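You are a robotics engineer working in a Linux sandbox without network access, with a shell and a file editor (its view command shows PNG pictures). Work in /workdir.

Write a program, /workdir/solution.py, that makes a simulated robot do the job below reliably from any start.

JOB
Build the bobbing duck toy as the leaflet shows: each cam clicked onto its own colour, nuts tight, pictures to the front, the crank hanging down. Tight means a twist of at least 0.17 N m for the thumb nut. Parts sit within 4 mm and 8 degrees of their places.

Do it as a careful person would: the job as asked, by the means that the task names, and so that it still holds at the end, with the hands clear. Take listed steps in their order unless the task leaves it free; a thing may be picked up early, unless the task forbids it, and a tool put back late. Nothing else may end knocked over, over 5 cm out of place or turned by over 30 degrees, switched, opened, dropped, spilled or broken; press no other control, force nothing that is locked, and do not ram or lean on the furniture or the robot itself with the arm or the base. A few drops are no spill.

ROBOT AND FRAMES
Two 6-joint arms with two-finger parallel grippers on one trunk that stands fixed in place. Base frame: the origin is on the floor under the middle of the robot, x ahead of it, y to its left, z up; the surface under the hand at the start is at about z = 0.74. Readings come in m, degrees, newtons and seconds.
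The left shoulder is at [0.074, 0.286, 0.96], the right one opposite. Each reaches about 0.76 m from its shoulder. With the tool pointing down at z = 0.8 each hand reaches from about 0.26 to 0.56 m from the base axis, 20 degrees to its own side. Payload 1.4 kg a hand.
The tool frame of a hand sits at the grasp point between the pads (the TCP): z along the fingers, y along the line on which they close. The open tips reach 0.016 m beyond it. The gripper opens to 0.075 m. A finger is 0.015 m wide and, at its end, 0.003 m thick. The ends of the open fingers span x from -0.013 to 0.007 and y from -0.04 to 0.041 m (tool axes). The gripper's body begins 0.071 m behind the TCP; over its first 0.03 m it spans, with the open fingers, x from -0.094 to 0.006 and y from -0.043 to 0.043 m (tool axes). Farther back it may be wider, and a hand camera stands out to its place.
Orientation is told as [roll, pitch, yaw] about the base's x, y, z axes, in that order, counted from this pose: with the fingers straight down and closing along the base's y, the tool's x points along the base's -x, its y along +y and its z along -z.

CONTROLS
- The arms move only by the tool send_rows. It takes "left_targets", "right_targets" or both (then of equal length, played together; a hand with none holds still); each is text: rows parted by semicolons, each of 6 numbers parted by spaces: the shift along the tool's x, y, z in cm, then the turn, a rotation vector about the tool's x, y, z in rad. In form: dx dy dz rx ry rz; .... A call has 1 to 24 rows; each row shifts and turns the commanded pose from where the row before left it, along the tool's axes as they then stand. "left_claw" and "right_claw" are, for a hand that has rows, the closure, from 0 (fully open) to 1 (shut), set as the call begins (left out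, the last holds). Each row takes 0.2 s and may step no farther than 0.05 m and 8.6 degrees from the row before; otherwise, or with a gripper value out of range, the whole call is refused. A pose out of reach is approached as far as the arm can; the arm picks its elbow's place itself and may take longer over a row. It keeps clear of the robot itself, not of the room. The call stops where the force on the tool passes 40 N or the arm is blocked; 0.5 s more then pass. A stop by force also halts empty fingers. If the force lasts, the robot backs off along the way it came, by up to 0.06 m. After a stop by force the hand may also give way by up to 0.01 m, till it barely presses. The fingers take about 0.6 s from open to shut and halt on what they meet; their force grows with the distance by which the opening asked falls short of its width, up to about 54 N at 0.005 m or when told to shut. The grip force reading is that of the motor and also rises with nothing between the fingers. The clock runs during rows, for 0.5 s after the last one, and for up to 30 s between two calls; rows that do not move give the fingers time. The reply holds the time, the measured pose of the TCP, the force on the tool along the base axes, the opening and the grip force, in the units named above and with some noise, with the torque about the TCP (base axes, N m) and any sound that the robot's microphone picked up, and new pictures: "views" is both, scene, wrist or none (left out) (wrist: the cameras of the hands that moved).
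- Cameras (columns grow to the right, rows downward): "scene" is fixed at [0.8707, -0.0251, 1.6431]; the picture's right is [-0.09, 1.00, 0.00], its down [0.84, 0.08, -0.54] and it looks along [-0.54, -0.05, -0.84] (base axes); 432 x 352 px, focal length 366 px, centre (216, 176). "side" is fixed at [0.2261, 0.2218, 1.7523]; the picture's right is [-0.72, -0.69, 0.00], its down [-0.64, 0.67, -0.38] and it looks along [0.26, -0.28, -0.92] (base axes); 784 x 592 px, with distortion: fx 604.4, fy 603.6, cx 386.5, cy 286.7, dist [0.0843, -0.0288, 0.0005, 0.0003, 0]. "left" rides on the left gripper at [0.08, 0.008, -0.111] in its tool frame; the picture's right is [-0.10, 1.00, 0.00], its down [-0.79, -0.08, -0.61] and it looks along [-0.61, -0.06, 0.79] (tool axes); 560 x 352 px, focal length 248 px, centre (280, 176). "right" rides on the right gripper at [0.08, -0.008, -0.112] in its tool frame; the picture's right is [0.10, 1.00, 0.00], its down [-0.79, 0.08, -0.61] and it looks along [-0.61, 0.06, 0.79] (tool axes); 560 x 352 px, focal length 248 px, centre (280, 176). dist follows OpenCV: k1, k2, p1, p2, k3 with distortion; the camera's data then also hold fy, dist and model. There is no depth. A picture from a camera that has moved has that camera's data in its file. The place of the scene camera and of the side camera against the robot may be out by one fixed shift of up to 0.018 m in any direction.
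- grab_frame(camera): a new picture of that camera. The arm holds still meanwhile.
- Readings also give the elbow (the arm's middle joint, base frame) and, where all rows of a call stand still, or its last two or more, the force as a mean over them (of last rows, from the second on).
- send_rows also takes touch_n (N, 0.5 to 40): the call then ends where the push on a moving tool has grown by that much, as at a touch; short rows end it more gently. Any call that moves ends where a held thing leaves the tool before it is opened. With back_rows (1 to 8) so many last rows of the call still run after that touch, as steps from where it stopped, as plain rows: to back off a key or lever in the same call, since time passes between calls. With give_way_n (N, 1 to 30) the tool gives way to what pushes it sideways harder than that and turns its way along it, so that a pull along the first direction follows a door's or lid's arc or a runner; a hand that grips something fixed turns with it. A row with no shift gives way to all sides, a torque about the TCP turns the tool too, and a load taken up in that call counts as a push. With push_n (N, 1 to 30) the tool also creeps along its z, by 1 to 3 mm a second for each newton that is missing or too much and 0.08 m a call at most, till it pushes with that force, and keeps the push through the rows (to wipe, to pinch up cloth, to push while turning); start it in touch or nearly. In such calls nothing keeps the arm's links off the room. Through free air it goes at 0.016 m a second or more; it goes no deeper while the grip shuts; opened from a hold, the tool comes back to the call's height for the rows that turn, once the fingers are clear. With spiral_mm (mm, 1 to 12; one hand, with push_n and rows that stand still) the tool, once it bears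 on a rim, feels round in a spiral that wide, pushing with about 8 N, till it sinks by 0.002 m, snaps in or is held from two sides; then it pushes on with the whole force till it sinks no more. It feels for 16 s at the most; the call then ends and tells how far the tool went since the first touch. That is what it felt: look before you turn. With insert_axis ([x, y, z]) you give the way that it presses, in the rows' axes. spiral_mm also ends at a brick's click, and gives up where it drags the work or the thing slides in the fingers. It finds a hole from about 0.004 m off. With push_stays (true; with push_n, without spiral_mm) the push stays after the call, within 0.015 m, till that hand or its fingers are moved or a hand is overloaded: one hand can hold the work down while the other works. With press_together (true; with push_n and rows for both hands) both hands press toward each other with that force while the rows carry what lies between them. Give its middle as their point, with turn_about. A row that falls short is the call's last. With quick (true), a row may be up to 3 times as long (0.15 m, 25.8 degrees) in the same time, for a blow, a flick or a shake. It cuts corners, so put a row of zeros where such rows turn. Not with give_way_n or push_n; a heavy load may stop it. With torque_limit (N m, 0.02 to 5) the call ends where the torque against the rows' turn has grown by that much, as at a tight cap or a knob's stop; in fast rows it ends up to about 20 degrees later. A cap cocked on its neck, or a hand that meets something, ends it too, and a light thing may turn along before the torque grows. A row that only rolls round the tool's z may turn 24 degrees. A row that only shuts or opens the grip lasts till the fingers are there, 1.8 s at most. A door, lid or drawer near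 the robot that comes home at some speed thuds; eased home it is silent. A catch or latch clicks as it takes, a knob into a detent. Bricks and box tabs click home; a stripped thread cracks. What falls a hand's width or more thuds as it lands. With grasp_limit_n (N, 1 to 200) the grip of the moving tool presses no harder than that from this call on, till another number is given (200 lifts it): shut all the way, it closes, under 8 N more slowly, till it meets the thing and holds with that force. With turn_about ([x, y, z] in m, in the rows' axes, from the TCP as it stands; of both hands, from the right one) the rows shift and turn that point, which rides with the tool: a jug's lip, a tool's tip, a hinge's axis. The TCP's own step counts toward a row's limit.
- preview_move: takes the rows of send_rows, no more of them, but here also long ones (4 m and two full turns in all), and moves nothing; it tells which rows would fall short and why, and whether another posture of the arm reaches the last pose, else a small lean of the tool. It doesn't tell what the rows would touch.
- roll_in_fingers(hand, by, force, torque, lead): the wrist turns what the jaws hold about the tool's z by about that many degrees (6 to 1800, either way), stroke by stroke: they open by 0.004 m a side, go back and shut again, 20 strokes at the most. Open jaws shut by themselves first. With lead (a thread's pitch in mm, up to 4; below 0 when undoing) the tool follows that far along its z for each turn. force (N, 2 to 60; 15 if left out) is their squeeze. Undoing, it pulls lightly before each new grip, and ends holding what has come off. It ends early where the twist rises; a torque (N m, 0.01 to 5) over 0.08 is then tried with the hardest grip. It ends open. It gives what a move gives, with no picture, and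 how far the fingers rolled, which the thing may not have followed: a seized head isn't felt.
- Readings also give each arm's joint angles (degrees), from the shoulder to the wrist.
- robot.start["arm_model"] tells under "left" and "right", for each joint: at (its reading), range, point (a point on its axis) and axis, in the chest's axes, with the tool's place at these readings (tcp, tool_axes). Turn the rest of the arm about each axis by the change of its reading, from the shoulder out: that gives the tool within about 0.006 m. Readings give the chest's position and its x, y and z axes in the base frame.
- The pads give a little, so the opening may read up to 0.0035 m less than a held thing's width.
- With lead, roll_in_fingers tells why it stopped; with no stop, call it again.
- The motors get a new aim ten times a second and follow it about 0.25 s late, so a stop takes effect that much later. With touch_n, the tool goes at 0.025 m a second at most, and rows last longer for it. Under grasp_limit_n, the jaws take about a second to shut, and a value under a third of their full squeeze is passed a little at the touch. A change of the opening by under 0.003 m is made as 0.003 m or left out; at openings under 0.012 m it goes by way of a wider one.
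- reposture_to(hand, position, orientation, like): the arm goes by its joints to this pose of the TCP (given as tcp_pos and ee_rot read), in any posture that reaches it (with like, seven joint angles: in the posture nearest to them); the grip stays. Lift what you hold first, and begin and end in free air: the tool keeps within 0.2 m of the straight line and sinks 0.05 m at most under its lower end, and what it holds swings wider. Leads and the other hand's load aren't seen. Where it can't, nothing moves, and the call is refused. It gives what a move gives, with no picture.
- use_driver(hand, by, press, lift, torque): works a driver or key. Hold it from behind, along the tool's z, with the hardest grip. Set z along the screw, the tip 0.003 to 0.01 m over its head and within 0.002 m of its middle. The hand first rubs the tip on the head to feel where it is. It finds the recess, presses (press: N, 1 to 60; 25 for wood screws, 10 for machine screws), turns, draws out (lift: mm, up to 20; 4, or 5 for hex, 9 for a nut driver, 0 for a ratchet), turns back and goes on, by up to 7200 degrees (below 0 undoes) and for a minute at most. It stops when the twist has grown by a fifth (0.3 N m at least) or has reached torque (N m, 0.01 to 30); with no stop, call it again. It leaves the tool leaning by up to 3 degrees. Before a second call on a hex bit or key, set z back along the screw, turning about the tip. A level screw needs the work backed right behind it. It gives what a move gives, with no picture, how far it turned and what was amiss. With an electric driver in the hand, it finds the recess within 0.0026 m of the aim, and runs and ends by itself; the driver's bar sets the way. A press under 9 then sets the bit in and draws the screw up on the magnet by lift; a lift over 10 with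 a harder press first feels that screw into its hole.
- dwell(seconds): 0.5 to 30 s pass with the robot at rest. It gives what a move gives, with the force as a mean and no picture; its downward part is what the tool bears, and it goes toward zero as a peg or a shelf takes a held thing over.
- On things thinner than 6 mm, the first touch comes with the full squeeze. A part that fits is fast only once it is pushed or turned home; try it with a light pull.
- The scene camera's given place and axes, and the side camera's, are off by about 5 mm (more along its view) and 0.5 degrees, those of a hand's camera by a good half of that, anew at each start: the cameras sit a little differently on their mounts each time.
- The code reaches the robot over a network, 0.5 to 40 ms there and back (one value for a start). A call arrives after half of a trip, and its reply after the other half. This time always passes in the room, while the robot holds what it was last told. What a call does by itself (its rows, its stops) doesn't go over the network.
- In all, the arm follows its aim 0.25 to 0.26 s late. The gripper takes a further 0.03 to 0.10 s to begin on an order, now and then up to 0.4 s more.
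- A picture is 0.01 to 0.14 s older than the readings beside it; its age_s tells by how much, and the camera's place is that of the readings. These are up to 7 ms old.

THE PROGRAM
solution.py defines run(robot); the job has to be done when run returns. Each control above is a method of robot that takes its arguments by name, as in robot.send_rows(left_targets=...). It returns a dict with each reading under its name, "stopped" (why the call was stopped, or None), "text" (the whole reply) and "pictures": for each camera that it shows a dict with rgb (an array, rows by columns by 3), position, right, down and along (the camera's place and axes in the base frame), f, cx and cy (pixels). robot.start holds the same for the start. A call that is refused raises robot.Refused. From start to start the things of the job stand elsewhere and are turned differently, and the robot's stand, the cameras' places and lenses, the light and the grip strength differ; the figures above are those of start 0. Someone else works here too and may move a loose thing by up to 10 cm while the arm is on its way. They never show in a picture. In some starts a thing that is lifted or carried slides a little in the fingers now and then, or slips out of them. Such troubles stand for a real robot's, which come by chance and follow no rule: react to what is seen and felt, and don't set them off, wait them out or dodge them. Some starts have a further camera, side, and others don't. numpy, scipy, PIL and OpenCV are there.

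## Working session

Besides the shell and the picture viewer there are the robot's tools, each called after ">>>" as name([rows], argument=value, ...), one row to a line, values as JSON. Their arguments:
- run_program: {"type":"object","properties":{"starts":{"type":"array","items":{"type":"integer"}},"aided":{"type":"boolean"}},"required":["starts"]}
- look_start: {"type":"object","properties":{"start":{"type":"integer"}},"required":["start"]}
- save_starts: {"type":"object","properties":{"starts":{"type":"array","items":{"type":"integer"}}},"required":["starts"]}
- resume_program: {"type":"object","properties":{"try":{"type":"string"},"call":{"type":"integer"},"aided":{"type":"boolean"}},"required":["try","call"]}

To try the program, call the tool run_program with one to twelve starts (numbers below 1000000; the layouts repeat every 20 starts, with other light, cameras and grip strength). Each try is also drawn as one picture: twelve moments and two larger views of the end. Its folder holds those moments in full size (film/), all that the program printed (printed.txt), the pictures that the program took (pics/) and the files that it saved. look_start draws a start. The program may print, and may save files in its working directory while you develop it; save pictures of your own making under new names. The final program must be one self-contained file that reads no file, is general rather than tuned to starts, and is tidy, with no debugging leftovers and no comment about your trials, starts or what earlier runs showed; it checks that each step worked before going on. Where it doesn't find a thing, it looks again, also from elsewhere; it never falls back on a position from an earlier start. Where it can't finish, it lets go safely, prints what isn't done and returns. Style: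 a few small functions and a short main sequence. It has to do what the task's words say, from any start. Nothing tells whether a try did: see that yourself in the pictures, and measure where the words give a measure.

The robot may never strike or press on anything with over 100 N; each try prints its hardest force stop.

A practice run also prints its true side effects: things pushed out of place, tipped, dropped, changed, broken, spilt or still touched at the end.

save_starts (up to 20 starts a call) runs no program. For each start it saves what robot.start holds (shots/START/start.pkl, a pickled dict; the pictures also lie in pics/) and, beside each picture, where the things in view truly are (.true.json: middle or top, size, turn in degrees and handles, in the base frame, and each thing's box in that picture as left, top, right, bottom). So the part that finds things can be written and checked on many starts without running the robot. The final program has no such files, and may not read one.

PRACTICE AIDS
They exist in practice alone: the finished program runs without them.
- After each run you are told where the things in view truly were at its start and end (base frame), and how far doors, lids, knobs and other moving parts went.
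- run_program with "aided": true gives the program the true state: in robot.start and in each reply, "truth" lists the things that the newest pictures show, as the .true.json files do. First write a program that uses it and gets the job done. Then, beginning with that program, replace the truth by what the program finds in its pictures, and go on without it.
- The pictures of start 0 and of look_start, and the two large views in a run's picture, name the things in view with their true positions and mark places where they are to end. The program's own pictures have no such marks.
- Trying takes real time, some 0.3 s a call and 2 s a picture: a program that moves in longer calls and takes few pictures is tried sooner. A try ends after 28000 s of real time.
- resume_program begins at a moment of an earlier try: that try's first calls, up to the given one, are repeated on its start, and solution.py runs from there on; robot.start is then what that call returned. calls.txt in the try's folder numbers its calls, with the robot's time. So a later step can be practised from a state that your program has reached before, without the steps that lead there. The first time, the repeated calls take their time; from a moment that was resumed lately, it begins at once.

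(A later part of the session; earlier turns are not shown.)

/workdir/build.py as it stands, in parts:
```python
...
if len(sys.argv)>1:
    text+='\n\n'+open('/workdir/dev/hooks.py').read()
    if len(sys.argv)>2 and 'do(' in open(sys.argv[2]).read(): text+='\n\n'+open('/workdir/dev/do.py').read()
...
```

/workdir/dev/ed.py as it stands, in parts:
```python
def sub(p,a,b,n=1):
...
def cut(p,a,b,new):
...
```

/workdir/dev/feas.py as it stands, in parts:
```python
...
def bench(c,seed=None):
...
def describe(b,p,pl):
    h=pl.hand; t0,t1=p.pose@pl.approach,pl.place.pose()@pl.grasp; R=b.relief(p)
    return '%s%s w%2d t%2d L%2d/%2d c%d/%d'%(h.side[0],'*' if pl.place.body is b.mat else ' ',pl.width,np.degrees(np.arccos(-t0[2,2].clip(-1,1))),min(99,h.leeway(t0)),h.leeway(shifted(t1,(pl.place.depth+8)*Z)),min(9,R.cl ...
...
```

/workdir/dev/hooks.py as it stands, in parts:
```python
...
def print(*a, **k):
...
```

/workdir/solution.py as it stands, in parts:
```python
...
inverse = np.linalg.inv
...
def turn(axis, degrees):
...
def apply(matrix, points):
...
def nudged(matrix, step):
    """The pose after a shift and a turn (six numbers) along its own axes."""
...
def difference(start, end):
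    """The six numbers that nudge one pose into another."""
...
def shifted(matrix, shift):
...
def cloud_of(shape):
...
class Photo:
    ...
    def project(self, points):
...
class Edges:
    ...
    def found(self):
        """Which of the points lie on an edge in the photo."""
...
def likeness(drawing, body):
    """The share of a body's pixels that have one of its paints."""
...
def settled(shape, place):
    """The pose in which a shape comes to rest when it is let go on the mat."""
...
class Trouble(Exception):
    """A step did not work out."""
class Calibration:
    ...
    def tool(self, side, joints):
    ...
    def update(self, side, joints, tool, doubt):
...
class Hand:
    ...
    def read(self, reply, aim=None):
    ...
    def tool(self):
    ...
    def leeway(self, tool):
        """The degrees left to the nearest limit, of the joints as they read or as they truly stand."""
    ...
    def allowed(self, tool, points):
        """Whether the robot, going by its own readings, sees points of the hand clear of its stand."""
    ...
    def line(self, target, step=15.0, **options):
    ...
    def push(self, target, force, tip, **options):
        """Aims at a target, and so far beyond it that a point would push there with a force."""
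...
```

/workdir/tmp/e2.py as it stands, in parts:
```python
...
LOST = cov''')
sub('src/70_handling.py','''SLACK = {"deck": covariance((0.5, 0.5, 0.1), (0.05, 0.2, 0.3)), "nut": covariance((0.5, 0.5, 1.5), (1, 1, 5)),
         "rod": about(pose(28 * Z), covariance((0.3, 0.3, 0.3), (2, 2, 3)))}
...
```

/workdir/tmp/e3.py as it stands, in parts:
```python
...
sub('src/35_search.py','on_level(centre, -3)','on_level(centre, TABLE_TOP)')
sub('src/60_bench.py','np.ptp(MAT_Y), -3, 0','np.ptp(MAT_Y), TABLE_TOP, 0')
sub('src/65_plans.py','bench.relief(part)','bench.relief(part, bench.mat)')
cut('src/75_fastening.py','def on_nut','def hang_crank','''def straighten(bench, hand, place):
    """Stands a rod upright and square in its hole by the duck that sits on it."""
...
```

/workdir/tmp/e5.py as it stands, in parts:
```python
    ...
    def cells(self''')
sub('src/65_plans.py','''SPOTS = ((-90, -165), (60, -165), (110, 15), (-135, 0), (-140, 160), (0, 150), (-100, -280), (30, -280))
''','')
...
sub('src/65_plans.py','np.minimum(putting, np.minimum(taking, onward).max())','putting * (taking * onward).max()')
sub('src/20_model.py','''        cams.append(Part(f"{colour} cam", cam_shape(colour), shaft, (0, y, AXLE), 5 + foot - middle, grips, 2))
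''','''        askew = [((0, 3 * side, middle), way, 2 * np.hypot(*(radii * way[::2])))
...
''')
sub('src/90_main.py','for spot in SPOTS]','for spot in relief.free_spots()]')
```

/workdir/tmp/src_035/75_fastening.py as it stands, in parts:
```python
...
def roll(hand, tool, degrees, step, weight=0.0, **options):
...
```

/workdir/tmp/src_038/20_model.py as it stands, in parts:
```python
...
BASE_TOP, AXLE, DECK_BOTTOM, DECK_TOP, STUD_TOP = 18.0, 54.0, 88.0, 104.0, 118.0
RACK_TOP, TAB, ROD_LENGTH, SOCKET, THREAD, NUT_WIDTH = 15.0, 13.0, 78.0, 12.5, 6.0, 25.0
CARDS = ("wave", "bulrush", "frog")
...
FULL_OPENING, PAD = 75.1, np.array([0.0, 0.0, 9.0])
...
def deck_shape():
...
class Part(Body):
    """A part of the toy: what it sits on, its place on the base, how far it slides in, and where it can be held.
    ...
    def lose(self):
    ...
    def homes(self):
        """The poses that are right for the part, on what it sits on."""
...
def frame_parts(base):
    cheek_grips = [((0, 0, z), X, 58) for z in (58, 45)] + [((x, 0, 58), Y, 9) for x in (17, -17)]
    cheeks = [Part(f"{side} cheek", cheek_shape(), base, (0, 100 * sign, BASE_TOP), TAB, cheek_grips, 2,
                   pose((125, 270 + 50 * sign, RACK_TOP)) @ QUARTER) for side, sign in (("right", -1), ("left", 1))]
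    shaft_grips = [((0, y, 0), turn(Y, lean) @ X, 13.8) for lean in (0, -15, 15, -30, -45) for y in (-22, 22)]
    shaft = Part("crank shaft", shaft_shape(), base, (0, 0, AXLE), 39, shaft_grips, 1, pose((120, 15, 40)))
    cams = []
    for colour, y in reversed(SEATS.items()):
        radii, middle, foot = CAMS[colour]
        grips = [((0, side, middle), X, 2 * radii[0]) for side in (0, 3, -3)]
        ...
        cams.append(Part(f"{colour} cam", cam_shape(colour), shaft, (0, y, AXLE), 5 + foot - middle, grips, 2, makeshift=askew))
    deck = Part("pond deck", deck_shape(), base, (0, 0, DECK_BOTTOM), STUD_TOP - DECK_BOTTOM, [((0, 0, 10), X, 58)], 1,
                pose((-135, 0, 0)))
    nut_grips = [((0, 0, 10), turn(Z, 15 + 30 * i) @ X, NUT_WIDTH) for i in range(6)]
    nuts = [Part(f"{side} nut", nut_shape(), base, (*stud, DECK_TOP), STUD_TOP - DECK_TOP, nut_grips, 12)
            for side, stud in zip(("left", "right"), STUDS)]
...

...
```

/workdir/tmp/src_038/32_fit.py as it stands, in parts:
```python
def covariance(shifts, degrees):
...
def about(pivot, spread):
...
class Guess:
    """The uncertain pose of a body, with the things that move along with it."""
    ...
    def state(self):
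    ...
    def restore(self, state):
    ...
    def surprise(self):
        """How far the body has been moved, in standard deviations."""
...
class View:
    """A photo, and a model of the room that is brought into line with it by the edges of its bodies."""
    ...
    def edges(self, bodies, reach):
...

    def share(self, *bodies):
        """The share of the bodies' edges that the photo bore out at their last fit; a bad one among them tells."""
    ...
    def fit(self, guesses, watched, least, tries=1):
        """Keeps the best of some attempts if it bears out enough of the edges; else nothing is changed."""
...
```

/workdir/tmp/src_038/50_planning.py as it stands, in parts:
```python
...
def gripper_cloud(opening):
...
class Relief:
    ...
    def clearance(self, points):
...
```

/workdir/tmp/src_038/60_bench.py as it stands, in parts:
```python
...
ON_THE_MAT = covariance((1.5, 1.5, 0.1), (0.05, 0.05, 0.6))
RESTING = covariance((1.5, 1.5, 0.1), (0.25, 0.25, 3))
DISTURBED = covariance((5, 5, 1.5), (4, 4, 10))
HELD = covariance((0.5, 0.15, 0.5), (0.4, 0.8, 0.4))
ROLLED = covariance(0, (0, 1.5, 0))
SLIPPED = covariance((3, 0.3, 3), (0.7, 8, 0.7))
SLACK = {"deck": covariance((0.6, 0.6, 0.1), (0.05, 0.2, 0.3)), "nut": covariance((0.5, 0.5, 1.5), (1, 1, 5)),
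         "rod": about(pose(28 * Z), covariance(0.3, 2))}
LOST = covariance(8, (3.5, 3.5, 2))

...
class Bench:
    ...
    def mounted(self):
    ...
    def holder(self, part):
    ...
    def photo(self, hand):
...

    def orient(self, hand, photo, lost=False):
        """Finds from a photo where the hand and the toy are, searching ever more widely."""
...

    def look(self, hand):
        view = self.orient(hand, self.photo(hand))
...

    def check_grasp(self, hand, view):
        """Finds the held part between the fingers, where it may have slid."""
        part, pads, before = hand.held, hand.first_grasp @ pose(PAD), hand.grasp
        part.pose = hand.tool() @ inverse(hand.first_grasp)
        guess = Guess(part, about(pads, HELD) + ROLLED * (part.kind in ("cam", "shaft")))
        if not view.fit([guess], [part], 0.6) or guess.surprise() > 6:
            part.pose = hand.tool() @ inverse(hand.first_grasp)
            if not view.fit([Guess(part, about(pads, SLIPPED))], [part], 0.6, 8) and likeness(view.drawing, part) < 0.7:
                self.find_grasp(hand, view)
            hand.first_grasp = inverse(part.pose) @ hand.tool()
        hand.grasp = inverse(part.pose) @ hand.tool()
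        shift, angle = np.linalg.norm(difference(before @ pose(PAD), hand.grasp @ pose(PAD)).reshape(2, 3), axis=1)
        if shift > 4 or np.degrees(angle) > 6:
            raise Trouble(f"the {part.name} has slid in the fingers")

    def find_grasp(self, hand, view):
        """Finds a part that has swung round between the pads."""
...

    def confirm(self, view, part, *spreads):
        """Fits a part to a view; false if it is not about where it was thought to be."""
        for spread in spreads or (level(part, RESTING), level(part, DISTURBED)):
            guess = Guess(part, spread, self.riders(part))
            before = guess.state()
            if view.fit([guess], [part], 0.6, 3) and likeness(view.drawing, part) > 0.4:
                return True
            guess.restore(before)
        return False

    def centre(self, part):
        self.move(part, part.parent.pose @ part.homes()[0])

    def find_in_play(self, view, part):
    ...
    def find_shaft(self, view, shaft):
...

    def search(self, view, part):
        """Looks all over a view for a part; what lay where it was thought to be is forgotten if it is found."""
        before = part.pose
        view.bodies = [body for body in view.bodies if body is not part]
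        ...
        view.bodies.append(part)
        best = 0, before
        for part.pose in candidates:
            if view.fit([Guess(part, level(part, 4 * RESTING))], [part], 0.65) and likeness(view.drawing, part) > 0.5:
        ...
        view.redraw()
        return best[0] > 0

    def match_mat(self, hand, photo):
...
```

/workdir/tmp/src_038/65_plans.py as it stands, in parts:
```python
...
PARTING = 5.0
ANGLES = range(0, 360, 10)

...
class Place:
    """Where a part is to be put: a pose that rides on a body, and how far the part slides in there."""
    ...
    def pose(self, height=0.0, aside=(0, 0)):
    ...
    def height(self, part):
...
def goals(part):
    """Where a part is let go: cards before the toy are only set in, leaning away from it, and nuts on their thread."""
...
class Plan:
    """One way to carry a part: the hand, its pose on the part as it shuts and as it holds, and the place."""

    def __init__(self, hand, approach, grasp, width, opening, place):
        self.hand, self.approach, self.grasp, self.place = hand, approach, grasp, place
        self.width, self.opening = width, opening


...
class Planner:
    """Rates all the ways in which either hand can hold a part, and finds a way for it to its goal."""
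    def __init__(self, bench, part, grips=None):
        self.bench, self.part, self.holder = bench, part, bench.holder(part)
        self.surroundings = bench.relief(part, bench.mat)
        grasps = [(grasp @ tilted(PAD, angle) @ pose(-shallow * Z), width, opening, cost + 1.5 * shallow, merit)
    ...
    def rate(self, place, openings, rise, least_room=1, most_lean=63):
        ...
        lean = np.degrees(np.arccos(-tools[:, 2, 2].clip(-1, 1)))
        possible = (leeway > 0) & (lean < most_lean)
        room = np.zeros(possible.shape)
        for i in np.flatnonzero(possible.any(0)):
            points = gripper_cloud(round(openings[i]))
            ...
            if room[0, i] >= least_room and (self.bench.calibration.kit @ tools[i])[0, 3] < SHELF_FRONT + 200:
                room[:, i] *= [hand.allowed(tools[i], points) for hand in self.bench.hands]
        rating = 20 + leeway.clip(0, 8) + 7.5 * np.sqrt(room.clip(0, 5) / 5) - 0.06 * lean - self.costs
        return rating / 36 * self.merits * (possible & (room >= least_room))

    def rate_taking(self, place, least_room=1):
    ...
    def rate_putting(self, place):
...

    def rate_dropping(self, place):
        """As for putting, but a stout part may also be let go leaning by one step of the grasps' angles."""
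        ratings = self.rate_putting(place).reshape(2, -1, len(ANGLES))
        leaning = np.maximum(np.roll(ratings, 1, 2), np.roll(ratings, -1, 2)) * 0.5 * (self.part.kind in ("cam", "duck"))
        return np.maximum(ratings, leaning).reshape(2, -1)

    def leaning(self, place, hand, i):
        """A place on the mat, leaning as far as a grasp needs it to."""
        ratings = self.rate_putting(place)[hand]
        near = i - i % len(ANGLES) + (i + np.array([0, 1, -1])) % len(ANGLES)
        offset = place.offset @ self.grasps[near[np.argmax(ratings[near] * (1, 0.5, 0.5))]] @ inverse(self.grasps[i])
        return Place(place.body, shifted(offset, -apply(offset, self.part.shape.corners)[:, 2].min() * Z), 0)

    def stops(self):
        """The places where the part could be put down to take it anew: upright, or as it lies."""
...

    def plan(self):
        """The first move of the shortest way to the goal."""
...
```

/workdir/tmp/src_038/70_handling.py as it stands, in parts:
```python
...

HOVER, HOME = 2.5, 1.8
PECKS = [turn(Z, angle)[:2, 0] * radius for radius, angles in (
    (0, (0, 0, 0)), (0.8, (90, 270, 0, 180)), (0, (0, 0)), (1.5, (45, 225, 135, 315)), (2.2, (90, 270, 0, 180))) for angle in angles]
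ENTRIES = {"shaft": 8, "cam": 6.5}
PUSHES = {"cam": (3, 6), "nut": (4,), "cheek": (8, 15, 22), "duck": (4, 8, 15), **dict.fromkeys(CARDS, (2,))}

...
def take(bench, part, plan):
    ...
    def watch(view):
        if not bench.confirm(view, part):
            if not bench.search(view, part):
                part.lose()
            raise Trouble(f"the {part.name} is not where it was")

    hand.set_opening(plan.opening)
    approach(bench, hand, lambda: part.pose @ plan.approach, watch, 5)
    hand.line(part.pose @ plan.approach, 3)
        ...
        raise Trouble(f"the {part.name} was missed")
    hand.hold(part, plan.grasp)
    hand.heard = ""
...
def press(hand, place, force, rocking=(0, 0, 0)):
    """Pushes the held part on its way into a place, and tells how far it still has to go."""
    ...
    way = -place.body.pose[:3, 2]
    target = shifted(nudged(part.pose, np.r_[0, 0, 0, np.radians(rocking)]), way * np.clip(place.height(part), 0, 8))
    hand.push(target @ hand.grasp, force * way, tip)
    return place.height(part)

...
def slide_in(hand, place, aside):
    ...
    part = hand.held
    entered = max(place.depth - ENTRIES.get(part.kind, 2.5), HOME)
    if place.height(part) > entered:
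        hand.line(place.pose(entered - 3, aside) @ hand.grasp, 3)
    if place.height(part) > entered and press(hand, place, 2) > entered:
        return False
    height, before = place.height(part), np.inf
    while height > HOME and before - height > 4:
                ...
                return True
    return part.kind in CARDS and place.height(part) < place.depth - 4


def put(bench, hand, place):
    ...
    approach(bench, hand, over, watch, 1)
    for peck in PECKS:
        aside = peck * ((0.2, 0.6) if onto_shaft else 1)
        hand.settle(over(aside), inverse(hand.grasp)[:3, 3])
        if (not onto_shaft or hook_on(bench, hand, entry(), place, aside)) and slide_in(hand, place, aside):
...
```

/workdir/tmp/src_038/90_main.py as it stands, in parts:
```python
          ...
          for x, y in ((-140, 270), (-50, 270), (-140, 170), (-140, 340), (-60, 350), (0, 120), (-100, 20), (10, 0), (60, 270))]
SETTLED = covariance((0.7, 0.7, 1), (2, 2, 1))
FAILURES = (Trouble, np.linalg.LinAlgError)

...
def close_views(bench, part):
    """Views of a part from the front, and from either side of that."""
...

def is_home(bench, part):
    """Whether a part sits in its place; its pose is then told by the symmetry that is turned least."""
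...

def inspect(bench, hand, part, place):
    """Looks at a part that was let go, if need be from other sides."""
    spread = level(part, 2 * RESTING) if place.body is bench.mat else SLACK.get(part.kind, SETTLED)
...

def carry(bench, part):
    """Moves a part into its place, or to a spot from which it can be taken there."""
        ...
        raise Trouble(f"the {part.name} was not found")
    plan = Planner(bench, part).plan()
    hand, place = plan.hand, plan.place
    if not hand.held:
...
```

```bash
cd /workdir && cat dev/ed.py && cat > tmp/e39.py <<'E'
import sys; sys.path.insert(0,'/workdir/dev')
from ed import *
M,B,P,H,F,A,V='src/20_model.py','src/60_bench.py','src/65_plans.py','src/70_handling.py','src/75_fastening.py','src/90_main.py','src/32_fit.py'
# deck grips that lean
sub(M,'''    deck = Part("pond deck", deck_shape(), base, (0, 0, DECK_BOTTOM), STUD_TOP - DECK_BOTTOM, [((0, 0, 10), X, 58)], 1,
                pose((-135, 0, 0)))
''','''    deck_grips = [((0.05 * lean, 0, 10 + 0.57 * lean), turn(Y, lean) @ X, 58 + lean / 9) for lean in (0, 3, 6, 9)]
    deck = Part("pond deck", deck_shape(), base, (0, 0, DECK_BOTTOM), STUD_TOP - DECK_BOTTOM, deck_grips, 1, pose((-135, 0, 0)))
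''')
# view helpers
sub(V,'''    def share(self, *bodies):''','''    def shows(self, bodies, least):
        """Whether at least so many points of the bodies' edges should be in sight."""
        return sum(len(edges.points) for edges in self.edges(bodies, 1)) >= least

    def apart(self, body, place):
        """By how many pixels a body's points would move if it had another pose."""
        points = cloud_of(body.shape)
        return np.linalg.norm(self.photo.project(apply(body.pose, points)) - self.photo.project(apply(place, points)), axis=1).mean()

    def share(self, *bodies):''')
# bench
sub(B,'''LOST = covariance''','''LEANING = about(pose(7 * Z), covariance((0.3, 0.3, 0.1), 1.5))
LOST = covariance''')
cut(B,'''    def orient(self, hand, photo, lost=False):''','''    def look(self, hand):''','''    def landmarks(self, view):
        """What tells where the toy stands: its base, with the deck where little of the base shows."""
        for bodies in ([self.base], [self.base] + [part for part in self.mounted() if part.kind == "deck"]):
            if view.shows(bodies, 45):
                return bodies
        return []

    def orient(self, hand, photo, lost=False):
        """Finds from a photo where the hand and the toy are, searching ever more widely."""
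        gripper = hand.bodies()
        view = View(photo, self.bodies() + gripper)
        riders, toy = [photo, *gripper[1:]] + ([hand.held] if hand.held else []), self.landmarks(view)
        near = self.calibration.tool_spread(hand.side, hand.joints)
        far = about(pose(hand.tool()[2, 3] * Z), LOST)
        for tool_spread, base_spread, tries in ((near, ON_THE_MAT, 2), (near, 100 * ON_THE_MAT, 4), (far, ON_THE_MAT, 12))[2 * lost:]:
            guesses = [Guess(gripper[0], tool_spread, riders), Guess(self.base, base_spread, self.mounted())]
            if view.fit(guesses if toy else guesses[:1], [self.mat, self.racks, *toy], 0.72, tries):
                self.calibration.update(hand.side, hand.joints, gripper[0].pose, guesses[0].doubt)
                return view
        raise Trouble(f"the {hand.side} camera does not make out the kit")

''')
cut(B,'''    def check_grasp(self, hand, view):''','''    def find_grasp(self''','''    def check_grasp(self, hand, view):
        """Finds the held part between the fingers, where it may have slid."""
        part, pads = hand.held, hand.first_grasp @ pose(PAD)
        part.pose = kept = hand.tool() @ inverse(hand.first_grasp)
        guess = Guess(part, about(pads, HELD) + ROLLED * (part.kind in ("cam", "shaft", "deck")))
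        if view.shows([part], 15) and not (view.fit([guess], [part], 0.6) and guess.surprise() < 6):
            part.pose, least = kept, np.clip(view.share(part) + 0.1, 0.6, 0.7)
            if not view.fit([Guess(part, about(pads, SLIPPED))], [part], least, 8) and likeness(view.drawing, part) < 0.7:
                self.find_grasp(hand, view)
            if view.apart(part, kept) > 2.5:
                hand.grasp = hand.first_grasp = inverse(part.pose) @ hand.tool()
                raise Trouble(f"the {part.name} has slid in the fingers")
            part.pose = kept
        hand.grasp = inverse(part.pose) @ hand.tool()

''')
sub(B,'''        for spread in spreads or (level(part, RESTING), level(part, DISTURBED)):
''','''        for spread in spreads or (LEANING if part.kind == "rod" else level(part, RESTING), level(part, DISTURBED)):
''')
sub(B,'''    def search(self, view, part):
        """Looks all over a view for a part; what lay where it was thought to be is forgotten if it is found."""
''','''    def search(self, view, part, least=0):
        """Looks all over a view for a part; what lay where it was thought to be is forgotten if it is found."""
''')
sub(B,"        best = 0, before\n","        best = least, before\n")
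sub(B,"        return best[0] > 0\n","        return best[0] > least\n")
# plans
sub(P,"ANGLES = range(0, 360, 10)","ANGLES = range(0, 360, 5)")
sub(P,'''    """One way to carry a part: the hand, its pose on the part as it shuts and as it holds, and the place."""

    def __init__(self, hand, approach, grasp, width, opening, place):
        self.hand, self.approach, self.grasp, self.place = hand, approach, grasp, place
        self.width, self.opening = width, opening
''','''    """One way to carry a part: the hand, its pose on the part, how wide it shuts and opens, and the place."""

    def __init__(self, hand, grasp, width, opening, place):
        self.hand, self.grasp, self.width, self.opening, self.place = hand, grasp, width, opening, place
''')
sub(P,'''        self.bench, self.part, self.holder = bench, part, bench.holder(part)
''','''        self.bench, self.part, self.holder, self.slack = bench, part, bench.holder(part), 0
''')
sub(P,'''        possible = (leeway > 0) & (lean < most_lean)
        room = np.zeros(possible.shape)
''','''        possible = (leeway > -self.slack) & (lean < most_lean)
        room, least_room = np.zeros(possible.shape), max(least_room - self.slack, 0)
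''')
sub(P,'''                room[:, i] *= [hand.allowed(tools[i], points) for hand in self.bench.hands]
        rating = 20 + leeway.clip(0, 8) + 7.5 * np.sqrt(room.clip(0, 5) / 5) - 0.06 * lean - self.costs
        return rating / 36 * self''','''                possible[:, i] &= [hand.allowed(tools[i], points) for hand in self.bench.hands]
        rating = 20 + leeway.clip(-3, 8) + 7.5 * np.sqrt(room.clip(0, 5) / 5) + 0.15 * room - 0.06 * lean - self.costs
        return rating / 38 * self''')
cut(P,'''    def rate_dropping(self, place):''','''    def stops(self):''','''    def rate_dropping(self, place):
        """As for putting, but a stout part may also be let go leaning a little: ratings for each of its leans."""
        ratings = self.rate_putting(place).reshape(2, -1, len(ANGLES))
        leans = LEANS if self.part.kind in ("cam", "duck") else LEANS[:1]
        return np.array([np.roll(ratings, -steps, 2).reshape(2, -1) * 0.7 ** abs(steps) for steps in leans])

    def leaning(self, place, hand, i):
        """A place on the mat, leaning as far as a grasp needs it to."""
        level = i - i % len(ANGLES) + (i + LEANS[self.rate_dropping(place)[:, hand, i].argmax()]) % len(ANGLES)
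        offset = place.offset @ self.grasps[level] @ inverse(self.grasps[i])
        return Place(place.body, shifted(offset, -apply(offset, self.part.shape.corners)[:, 2].min() * Z), 0)

''')
sub(P,"ANGLES = range(0, 360, 5)","ANGLES = range(0, 360, 5)\nLEANS = (0, 1, -1, 2, -2)")
s=open(P).read(); s=s[:s.index("    def plan(self):")]+'''    def first_move(self, most_stops):
        """The first move of the shortest way to the goal, if there is one."""
        if self.holder:
            start = np.zeros((2, len(self.grasps)))
            start[self.bench.hands.index(self.holder), 0] = 1
        else:
            start = self.rate_taking(self.part.pose)
        ends, stops = [(place, self.rate_putting(place)) for place in goals(self.part)], None
        for count in range(most_stops + 1):
            if count:
                stops = stops or [(place, self.rate_taking(place.pose(), 3), self.rate_dropping(place).max(0)) for place in self.stops()]
                onward = np.max([rating for _, rating in ends], axis=0)
                ends = [(place, putting * (taking * onward).max()) for place, taking, putting in stops] or ends
            ratings = np.array([start * rating for _, rating in ends])
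            if ratings.max() > 0:
                end, hand, i = np.unravel_index(ratings.argmax(), ratings.shape)
                place = self.leaning(ends[end][0], hand, i) if count else ends[end][0]
                return Plan(self.bench.hands[hand], self.grasps[i], self.widths[i], self.openings[i], place)
        return None

    def plan(self):
        """Makes do with ever less room and reach until there is a way; what came in a rack is not put down if that can be helped."""
        loose = self.part.rack is None
        for self.slack, most_stops in ((0, 3 * loose), (1, 3 * loose), (2.5, 3)):
            if plan := self.first_move(most_stops):
                return plan
        raise Trouble(f"no way was found to carry the {self.part.name}")
'''
open(P,'w').write(s)
# handling
cut(H,'HOVER, HOME =','PUSHES =','''HOVER, HOME = 2.5, 1.8
PECKS = np.array([(0, 0), (0, 0), (1.3, 0), (-1.3, 0), (0, 0.9), (0, -0.9), (2.6, 0), (-2.6, 0), (0, 0), (1.3, 1.3), (-1.3, -1.3),
                  (1.3, -1.3), (-1.3, 1.3), (3.9, 0), (-3.9, 0), (0, 2), (0, -2)])
ENTRIES = {"shaft": 8, "cam": 6.5, **dict.fromkeys(CARDS, 4)}
''')
sub(H,'''        if not bench.confirm(view, part):
            if not bench.search(view, part):
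                part.lose()
            raise Trouble(f"the {part.name} is not where it was")
''','''        if not bench.confirm(view, part):
            if not bench.search(view, part):
                part.lose()
            raise Trouble(f"the {part.name} is not where it was")
        if part.rack is None and view.share(part) < 0.85 and bench.search(view, part, view.share(part) + 0.1):
            raise Trouble(f"the {part.name} lies otherwise than it seemed to")
''')
s=open(H).read().replace('plan.approach','plan.grasp'); open(H,'w').write(s)
sub(H,'''    target = shifted(nudged(part.pose, np.r_[0, 0, 0, np.radians(rocking)]), way * np.clip(place.height(part), 0, 8))
    hand.push(target @ hand.grasp, force * way, tip)
''','''    target = pose(part.pose[:3, 3] + way * np.clip(place.height(part), 0, 8), place.pose()[:3, :3])
    hand.push(nudged(target, np.r_[0, 0, 0, np.radians(rocking)]) @ hand.grasp, force * way, tip)
''')
sub(H,'''    entered = max(place.depth - ENTRIES.get(part.kind, 2.5), HOME)
    if place.height(part) > entered:
        hand.line(place.pose(entered - 3, aside) @ hand.grasp, 3)
    if place.height(part) > entered and press(hand, place, 2) > entered:
        return False
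''','''    entered = max(place.depth - ENTRIES.get(part.kind, 5.5), HOME)
    if place.height(part) > entered:
        hand.line(place.pose(entered - 2, aside) @ hand.grasp, 3)
    if place.height(part) > entered and press(hand, place, 2) > entered:
        return not place.depth
''')
sub(H,'''    return part.kind in CARDS and place.height(part) < place.depth - 4
''','''    return part.kind in CARDS
''')
sub(H,'''    for peck in PECKS:
        aside = peck * ((0.2, 0.6) if onto_shaft else 1)
''','''    across = (inverse(place.body.pose) @ hand.tool())[:2, 1]
    for peck in PECKS @ [(across[1], -across[0]), across] / np.linalg.norm(across):
        aside = peck * ((0.2, 0.6) if onto_shaft else 1)
''')
# main
cut(A,'def is_home(bench, part):','def carry(bench','''def home_of(part):
    """Where a part rests once it is put in its place: a nut at the start of its thread."""
    return part.parent.pose @ part.homes()[0] @ pose(THREAD * Z * (part.kind == "nut"))


def is_home(part):
    """Whether a part sits in its place, where the shaft and the nuts may turn."""
    middle = pose(cloud_of(part.shape).mean(0) * (part.kind != "shaft"))
    misses = np.array([difference(home_of(part) @ middle, part.pose @ symmetry @ middle) for symmetry in part.symmetries])
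    misses[:, 4:] *= (part.kind != "shaft", part.kind != "nut")
    return ((np.linalg.norm(misses[:, :3], axis=1) < 3.2) & (np.degrees(np.linalg.norm(misses[:, 3:], axis=1)) < 7)).any()


def looks_at(bench, hand, part):
    """Views of a part that was let go: from where the hand is, unless it would see a card edge on, and from other sides."""
    return itertools.chain([] if part.kind in CARDS else [bench.look(hand)], close_views(bench, part))


def check_put_down(bench, hand, part):
    part.pose = settled(part.shape, part.pose)
    if not any(bench.confirm(view, part, level(part, 2 * RESTING), level(part, DISTURBED)) for view in looks_at(bench, hand, part)):
        part.lose()


def check_mounted(bench, hand, part):
    """Counts a part as mounted if a view bears that out; otherwise it is where it was last seen, or lost."""
    part.mounted, astray = True, None
    part.pose = part.pose if part.kind == "nut" else home_of(part)
    for view in looks_at(bench, hand, part):
        if part.kind == "cam":
            bench.find_shaft(view, part.parent)
        expected = part.pose
        if bench.confirm(view, part, SLACK.get(part.kind, SETTLED), level(part, DISTURBED)):
            if is_home(part):
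                part.pose = part.pose if part.kind in ("shaft", "nut", "deck") else expected
                return
            part.pose, astray = expected, part.pose
    part.lose()
    part.pose = astray


''')
sub(A,'''    plan = Planner(bench, part).plan()
''','''    if part.kind == "duck":
        bench.centre(part.parent)
    plan = Planner(bench, part).plan()
''')
sub(A,'''    inspect(bench, hand, part, place)
''','''    (check_mounted if place.depth else check_put_down)(bench, hand, part)
''')
sub(A,'SETTLED = covariance((0.7, 0.7, 1), (2, 2, 1))\n','')
sub(B,'''SLACK = {"deck": covariance((0.6, 0.6, 0.1), (0.05, 0.2, 0.3)), "nut": covariance((0.5, 0.5, 1.5), (1, 1, 5)),
         "rod": about(pose(28 * Z), covariance(0.3, 2))}
''','''SETTLED = covariance(0.6, (1.5, 2, 1))
SLACK = {"deck": covariance((0.6, 0.6, 0.1), (0.05, 0.2, 0.3)), "nut": covariance((0.5, 0.5, 1.5), (1, 1, 5)),
         "rod": about(pose(28 * Z), covariance(0.3, 2)), "duck": about(pose(-38 * Z), covariance(0.4, 2)),
         **dict.fromkeys(("bulrush", "frog"), covariance((0.3, 0.5, 3), (1, 2, 1)))}
''')
E
python3 tmp/e39.py && sed -i 's/pl\.approach/pl.grasp/g' dev/hooks.py dev/feas.py && python3 build.py dev && python3 -c "import runpy; runpy.run_path('solution.py')" && python3 --version
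```

```text
def sub(p,a,b,n=1):
    p='/workdir/'+p; s=open(p).read(); assert s.count(a)>=1,(p,a); assert n!=1 or s.count(a)==1,(p,a,s.count(a)); open(p,'w').write(s.replace(a,b))
def cut(p,a,b,new):
    p='/workdir/'+p; s=open(p).read(); i=s.index(a); j=s.index(b,i) if b else len(s); open(p,'w').write(s[:i]+new+s[j:])
2224 lines
Python 3.13.15
```

```bash
cd /workdir && cat > tmp/e40.py <<'E'
import sys; sys.path.insert(0,'/workdir/dev')
from ed import *
M,B,P,H,F,A,V='src/20_model.py','src/60_bench.py','src/65_plans.py','src/70_handling.py','src/75_fastening.py','src/90_main.py','src/32_fit.py'
sub(M,'10 + 0.57 * lean','10 + lean / 2')
sub(M,'0.05 * lean','lean / 20')
cut(B,'    def confirm(self','    def centre(','''    def confirm(self, view, part, *spreads):
        """Fits a part to a view, over a wider spread if that does clearly better; false if it is not about there."""
        least = 0.6
        for spread in spreads or (LEANING if part.kind == "rod" else level(part, RESTING), level(part, DISTURBED)):
            guess = Guess(part, spread, self.riders(part))
            before = guess.state()
            if least < 0.9 and view.fit([guess], [part], least, 3) and likeness(view.drawing, part) > 0.4:
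                least = view.share(part) + 0.12
            else:
                guess.restore(before)
        return least > 0.6

''')
sub(B,''', "duck": about(pose(-38 * Z), covariance(0.4, 2)),
         **dict.fromkeys(("bulrush", "frog"), covariance((0.3, 0.5, 3), (1, 2, 1)))}''',''', "duck": about(pose(-38 * Z), covariance(0.4, 2))}''')
cut(A,'def is_home(part):','def looks_at','''def is_home(part):
    """Whether a part sits in its place, where the shaft and the nuts may turn."""
    misses = np.array([difference(home_of(part), part.pose @ symmetry) for symmetry in part.symmetries])
    misses[:, 4:] *= (part.kind != "shaft", part.kind != "nut")
    return ((np.linalg.norm(misses[:, :3], axis=1) < 3.8) & (np.degrees(np.linalg.norm(misses[:, 3:], axis=1)) < 7)).any()


''')
sub(A,'''part.kind in ("shaft", "nut", "deck") else''','''part.kind in ("shaft", "nut") else''')
sub(A,'''    if part.kind == "duck":
        bench.centre(part.parent)
''','''    if part.parent in bench.parts and part.kind != "cam":
        bench.centre(part.parent)
''')
E
python3 tmp/e40.py && cat > dev/mc.py <<'E'
from feas import *
import collections
C=[(359,-110),(359,-60),(359,-10),(359,40),(359,90),(409,-60),(409,-10),(409,40),(459,-60),(459,-10)]
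a,b_=int(sys.argv[1]),int(sys.argv[2]); T=collections.defaultdict(list); t0=time.time()
for seed in range(a,b_):
    c=np.array(C[seed%10])+np.random.default_rng(seed).normal(size=2)*2; b,B=bench(c,seed)
    for p in b.parts:
        if len(sys.argv)<4 or p.kind in sys.argv[3:]:
            t=time.time(); P=Planner(b,p)
            try:
                pl=P.plan(); i=[k for k in range(len(P.grasps)) if P.grasps[k] is pl.grasp or np.allclose(P.grasps[k],pl.grasp)][0]//len(ANGLES)
                tag='s%g'%P.slack+'*'*(pl.place.body is b.mat)+('/%d'%(i//4)+'sh'*(i%2) if p.kind=='deck' else '/d%d'%pl.place.depth if p.kind in('frog','bulrush') else '')
            except Trouble: tag='NONE'
            T[p.name].append((tag,seed%10,time.time()-t))
        p.pose=p.goal; p.mounted=True
for k,v in T.items():
    g=collections.defaultdict(str)
    for tag,c,t in v: g[tag]+=str(c)
    print('%-17s'%k,dict(g),'%.0fs'%max(x[2] for x in v))
print(time.time()-t0)
E
cd dev; (python3 mc.py 0 20 > ../tmp/o1.txt & python3 mc.py 20 40 > ../tmp/o2.txt; wait); cat ../tmp/o1.txt ../tmp/o2.txt | grep -v "{'s0': '01234567890123456789'} [0-9]s"
```

```text
right cheek       {'s0': '0123456789012345679', 'NONE': '8'} 1s
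pond deck         {'s0/2': '00', 's0/1': '12341', 's0/0': '567892356789', 'NONE': '4'} 3s
right bulrush     {'s0/d7': '01234567890123456789'} 0s
left bulrush      {'s0/d7': '01234567890123456789'} 0s
card frog         {'s0/d5': '01234567890123456789'} 1s
205.50896644592285
right cheek       {'s0': '0123456789012345679', 's2.5': '8'} 0s
pond deck         {'s0/1': '01', 's0/0': '1567892456789', 's0/3': '24', 's0/2': '33', 'NONE': '0'} 3s
right bulrush     {'s0/d7': '01234567890123456789'} 0s
left bulrush      {'s0/d7': '01234567890123456789'} 0s
card frog         {'s0/d5': '01234567890123456789'} 1s
198.10791563987732
```

```bash
cd /workdir/dev && cat > t36.py <<'E'
from feas import *
C=[(359,-110),(359,-60),(359,-10),(359,40),(359,90),(409,-60),(409,-10),(409,40),(459,-60),(459,-10)]
for a in sys.argv[1:]:
    seed,name=a.split(','); seed=int(seed)
    c=np.array(C[seed%10])+np.random.default_rng(seed).normal(size=2)*2; b,B=bench(c,seed); p=B[name]
    for q in b.parts[:b.parts.index(p)]: q.pose=q.goal; q.mounted=True
    print(a,c,{s:np.degrees(o) for s,o in b.calibration.offsets.items()})
    P=Planner(b,p); n=len(ANGLES)
    for tag,pl,op,rise in [('take',p.pose,P.openings,25)]+[('put',g.pose(),P.widths+PARTING,g.depth+8) for g in goals(p)[:2]]:
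        tools=pl@P.grasps; lean=np.degrees(np.arccos(-tools[:,2,2].clip(-1,1)))
        for h in b.hands:
            if p.kind=='cheek' and h.side=='right' or p.kind=='deck' and tag=='put': continue
            lee=np.min([h.leeway(shifted(tools,l*Z)) for l in (0,rise)],0)
            idx=np.flatnonzero((lee>-7)&(lean<(63 if p.kind!='deck' else 30))&(P.merits==1))
            print(' ',tag,h.side,' '.join('%d.%d:%.0f/c%d%s'%(i//n,ANGLES[i%n],lee[i],P.surroundings.clearance(apply(tools[i],gripper_cloud(round(op[i])))),'' if h.allowed(tools[i],gripper_cloud(round(op[i]))) else 'X') for i in idx if (i//n)%2==0)[:620])
E
python3 t36.py "18,right cheek" "8,right cheek" "30,pond deck" "20,pond deck" "14,pond deck" | cut -c1-520
```

```text
18,right cheek [458.1 -62.3] {'left': array([-0.3,  1.6, -0. , -1.6, -2.1,  4.3]), 'right': array([-0.4,  1.3, -0.6,  3.1, -1.1, -1.4])}
  take left 0.0:-6/c14 0.300:22/c7 0.305:21/c14 0.310:19/c14 0.315:17/c14 0.320:15/c14 0.325:12/c14 0.330:9/c14 0.335:6/c14 0.340:0/c14 0.345:-6/c14 0.350:-6/c14 0.355:-6/c14 4.0:-6/c14 4.300:23/c3 4.305:21/c10 4.310:19/c14 4.315:17/c14 4.320:15/c14 4.325:13/c14 4.330:10/c14 4.335:6/c14 4.340:1/c14 4.345:-6/c14 4.350:-6/c14 4.355:-6/c14 8.5:-7/c14 8.10:-6/c10 8.15:-6/c10 8.20:-6/c7 8.25:-6/c7 8.30:-6/c7 8.35:-5/c3 8.40:-4/c0 8.45:-4/c-1 8.50:-6/c-1 8.55:-6/c-1 8.60:-6/c-1 10.300:-4/c7 10.305:-5/c10 10.310:-6/c14 10
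  put left 0.0:-6/c14 0.300:10/c-1 0.305:8/c-1 0.310:5/c-1 0.315:2/c-1 0.320:-6/c2 0.325:-6/c10 0.330:-6/c10 0.335:-6/c10 0.340:-6/c10 0.345:-6/c10 0.350:-6/c14 0.355:-6/c14 4.0:-6/c14 4.300:11/c-1 4.305:8/c-1 4.310:6/c-1 4.315:2/c-1 4.320:-6/c-1 4.325:-6/c5 4.330:-6/c10 4.335:-6/c10 4.340:-6/c10 4.345:-6/c10 4.350:-6/c14 4.355:-6/c14 8.0:-6/c-1 8.300:5/c2 8.305:1/c0 8.310:-6/c-1 8.315:-6/c-1 8.320:-6/c-1 8.325:-6/c-1 8.330:-6/c-1 8.335:-6/c-1 8.340:-6/c-1 8.345:-6/c-1 8.350:-6/c-1 8.355:-6/c-1 12.0:-6/c-1 12.300:7
  put left 2.0:-6/c14 2.300:10/c-1 2.305:8/c-1 2.310:5/c-1 2.315:2/c-1 2.320:-6/c2 2.325:-6/c10 2.330:-6/c10 2.335:-6/c10 2.340:-6/c10 2.345:-6/c10 2.350:-6/c14 2.355:-6/c14 6.0:-6/c14 6.300:11/c-1 6.305:8/c-1 6.310:6/c-1 6.315:2/c-1 6.320:-6/c-1 6.325:-6/c5 6.330:-6/c10 6.335:-6/c10 6.340:-6/c10 6.345:-6/c10 6.350:-6/c14 6.355:-6/c14 10.0:-6/c-1 10.300:7/c14 10.305:5/c14 10.310:2/c14 10.315:-3/c14 10.320:-6/c14 10.325:-6/c14 10.330:-6/c10 10.335:-6/c7 10.340:-6/c3 10.345:-6/c0 10.350:-6/c-1 10.355:-6/c-1 14.0:-6/c
8,right cheek [455.5 -62.7] {'left': array([-0. ,  1.6,  0.2,  3.6,  3.9, -2.4]), 'right': array([-0.2,  0.9, -0.2,  0.3,  1.3,  1.5])}
  take left 0.0:-6/c14 0.300:25/c7 0.305:24/c14 0.310:22/c14 0.315:20/c14 0.320:18/c14 0.325:16/c14 0.330:13/c14 0.335:10/c14 0.340:7/c14 0.345:2/c14 0.350:-6/c14 0.355:-6/c14 4.0:-6/c14 4.5:-6/c2 4.300:25/c3 4.305:24/c10 4.310:22/c14 4.315:20/c14 4.320:18/c14 4.325:16/c14 4.330:14/c14 4.335:11/c14 4.340:8/c14 4.345:3/c14 4.350:-6/c14 4.355:-6/c14 8.0:-0/c14 8.5:1/c14 8.10:2/c10 8.15:3/c10 8.20:3/c7 8.25:4/c7 8.30:4/c7 8.35:4/c3 8.40:4/c0 8.45:4/c-1 8.50:3/c-1 8.55:2/c-1 8.60:1/c-1 8.355:-2/c14 10.0:-6/c14 10.5:-6/
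  put left 0.0:-6/c14 0.5:-6/c14 0.300:15/c-1 0.305:13/c-1 0.310:11/c-1 0.315:8/c-1 0.320:5/c2 0.325:2/c10 0.330:-6/c10 0.335:-6/c10 0.340:-6/c10 0.345:-6/c10 0.350:-6/c14 0.355:-6/c14 4.0:-6/c14 4.5:-6/c14 4.300:15/c-1 4.305:13/c-1 4.310:11/c-1 4.315:9/c-1 4.320:6/c-1 4.325:2/c5 4.330:-6/c10 4.335:-6/c10 4.340:-6/c10 4.345:-6/c10 4.350:-6/c14 4.355:-6/c14 8.0:-6/c-1 8.5:-6/c-1 8.300:10/c2 8.305:8/c0 8.310:6/c-1 8.315:3/c-1 8.320:-2/c-1 8.325:-6/c-1 8.330:-6/c-1 8.335:-6/c-1 8.340:-6/c-1 8.345:-6/c-1 8.350:-6/c-1 8
  put left 2.0:-6/c14 2.5:-6/c14 2.300:15/c-1 2.305:13/c-1 2.310:11/c-1 2.315:8/c-1 2.320:5/c2 2.325:2/c10 2.330:-6/c10 2.335:-6/c10 2.340:-6/c10 2.345:-6/c10 2.350:-6/c14 2.355:-6/c14 6.0:-6/c14 6.5:-6/c14 6.300:15/c-1 6.305:13/c-1 6.310:11/c-1 6.315:9/c-1 6.320:6/c-1 6.325:2/c5 6.330:-6/c10 6.335:-6/c10 6.340:-6/c10 6.345:-6/c10 6.350:-6/c14 6.355:-6/c14 8.10:-6/c14 8.15:-5/c14 8.20:-5/c14 8.25:-4/c14 8.30:-4/c14 8.35:-4/c14 8.40:-5/c14 8.45:-5/c14 8.50:-7/c14 10.0:-6/c-1 10.5:-6/c-1 10.300:12/c14 10.305:10/c14 1
30,pond deck [ 362.1 -108.5] {'left': array([0.1, 1.7, 0.2, 2.2, 0.7, 0.6]), 'right': array([-0.4,  1. , -0.5,  0.6, -2.3,  2. ])}
  take left 0.0:10/c5X 0.5:6/c5X 0.10:2/c5X 0.335:21/c3X 0.340:19/c3X 0.345:17/c3X 0.350:15/c5X 0.355:12/c5X 4.0:9/c5X 4.5:5/c5X 4.10:1/c3X 4.335:21/c3X 4.340:19/c3X 4.345:17/c3X 4.350:14/c3X 4.355:12/c5X 8.0:8/c5X 8.5:4/c3X 8.10:-1/c3X 8.335:20/c-1X 8.340:18/c3X 8.345:16/c3X 8.350:14/c3X 8.355:11/c3X 12.0:7/c3X 12.5:3/c3X 12.10:-5/c3X 12.335:20/c-1X 12.340:17/c-1X 12.345:15/c3X 12.350:13/c3X 12.355:10/c3X
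  take right 0.15:-6/c5X 0.20:-3/c3X 0.25:0/c3X 0.30:3/c3X 2.0:29/c5X 2.5:28/c5X 2.10:27/c5X 2.15:26/c5X 2.20:24/c3X 2.25:23/c3X 2.30:22/c3X 2.335:19/c3X 2.340:23/c3X 2.345:27/c3X 2.350:30/c5X 2.355:31/c5X 4.15:-5/c3X 4.20:-2/c3X 4.25:1/c3X 6.0:29/c5X 6.5:28/c5X 6.10:26/c3X 6.15:25/c3X 6.20:24/c3X 6.25:23/c3X 6.335:22/c3X 6.340:25/c3X 6.345:29/c3X 6.350:31/c3X 6.355:30/c5X 8.10:-7/c3X 8.15:-4/c3X 8.20:-1/c3X 8.25:2/c3X 10.0:28/c5X 10.5:27/c3X 10.10:26/c3X 10.15:25/c3X 10.20:23/c3X 10.25:22/c3X 10.335:25/c-1X 10.340
20,pond deck [ 358.3 -107.6] {'left': array([ 0. ,  1.3,  0.5, -3.9, -1.4,  0.9]), 'right': array([ 0.6,  1.1,  0.5, -1.4,  0.2, -0.5])}
  take left 0.0:8/c5 0.5:4/c5 0.10:-3/c5 0.335:20/c3 0.340:18/c3 0.345:16/c3 0.350:14/c5 0.355:11/c5 4.0:7/c5 4.5:3/c5 4.335:19/c3 4.340:17/c3 4.345:15/c3 4.350:13/c3 4.355:10/c5 8.0:6/c5 8.5:2/c3 8.335:19/c-1 8.340:17/c3 8.345:15/c3 8.350:12/c3 8.355:9/c3 12.0:5/c3 12.5:0/c3 12.335:18/c-1 12.340:16/c-1 12.345:14/c3 12.350:11/c3 12.355:8/c3
  take right 0.20:-6/c3X 0.25:-4/c3X 0.30:-1/c3X 2.0:28/c5X 2.5:27/c5X 2.10:25/c5X 2.15:24/c5X 2.20:23/c3X 2.25:21/c3X 2.30:20/c3X 2.335:23/c3X 2.340:27/c3X 2.345:31/c3X 2.350:31/c5X 2.355:29/c5X 4.20:-5/c3 4.25:-3/c3X 6.0:27/c5 6.5:26/c5 6.10:25/c3 6.15:23/c3 6.20:22/c3 6.25:21/c3 6.335:25/c3 6.340:29/c3 6.345:31/c3 6.350:30/c3 6.355:29/c5 8.15:-7/c3 8.20:-4/c3 8.25:-2/c3 10.0:27/c5 10.5:25/c3 10.10:24/c3 10.15:23/c3 10.20:22/c3 10.25:20/c3 10.335:28/c-1 10.340:31/c3 10.345:30/c3 10.350:29/c3 10.355:28/c3 12.15:-6
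14,pond deck [360.4  88. ] {'left': array([-0.9,  1. ,  0. ,  4. ,  2.1, -2.8]), 'right': array([-0.2,  1. ,  0.1,  7.1,  0.1,  7.2])}
  take left 0.0:28/c5X 0.5:26/c5X 0.10:25/c5X 0.15:24/c5X 0.20:22/c3X 0.25:21/c3X 0.30:19/c3X 0.335:22/c3X 0.340:26/c3X 0.345:30/c3X 0.350:31/c5X 0.355:29/c5X 4.0:27/c5X 4.5:26/c5X 4.10:25/c3X 4.15:23/c3X 4.20:22/c3X 4.25:20/c3X 4.335:24/c3X 4.340:28/c3X 4.345:31/c3X 4.350:30/c3X 4.355:29/c5X 8.0:27/c5X 8.5:25/c3X 8.10:24/c3X 8.15:23/c3X 8.20:21/c3X 8.25:20/c3X 8.335:26/c-1X 8.340:30/c3X 8.345:31/c3X 8.350:29/c3X 8.355:28/c3X 12.0:26/c3X 12.5:25/c3X 12.10:23/c3X 12.15:22/c3X 12.20:21/c3X 12.25:19/c3X 12.335:29/c-1X
  take right 2.0:14/c5X 2.5:11/c5X 2.10:8/c5X 2.15:5/c5X 2.20:-3/c3X 2.335:24/c3X 2.340:22/c3X 2.345:20/c3X 2.350:18/c5X 2.355:16/c5X 6.0:13/c5X 6.5:11/c5X 6.10:8/c3X 6.15:4/c3X 6.20:-6/c3X 6.335:24/c3X 6.340:22/c3X 6.345:20/c3X 6.350:18/c3X 6.355:16/c5X 10.0:13/c5X 10.5:10/c3X 10.10:7/c3X 10.15:3/c3X 10.335:23/c-1X 10.340:21/c3X 10.345:19/c3X 10.350:17/c3X 10.355:15/c3X 14.0:12/c3X 14.5:9/c3X 14.10:6/c3X 14.15:1/c3X 14.335:23/c-1X 14.340:21/c-1X 14.345:19/c3X 14.350:17/c3X 14.355:14/c3X
```

```bash
cd /workdir; grep -l -i "preview" exp/*.py; grep -h -o "SHORT.*" runs/03*/log.txt | sed 's/[0-9.]\+/N/g' | sort | uniq -c | sort -rn | head -8
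```

```text
exp/e6.py
exp/e8.py
      5 SHORT ["left hand out of reach, approached as far as the arm can: row N (row N: the arm would meet the robot's body; short by N m and N degrees)"]
      3 SHORT ['left hand out of reach, approached as far as the arm can: row N (row N: joint N, N at its end (N is at the shoulder); short by N m and N degrees)']
      1 SHORT ["right hand out of reach, approached as far as the arm can: row N (row N: the arm would meet the robot's body; short by N m and N degrees)"]
```

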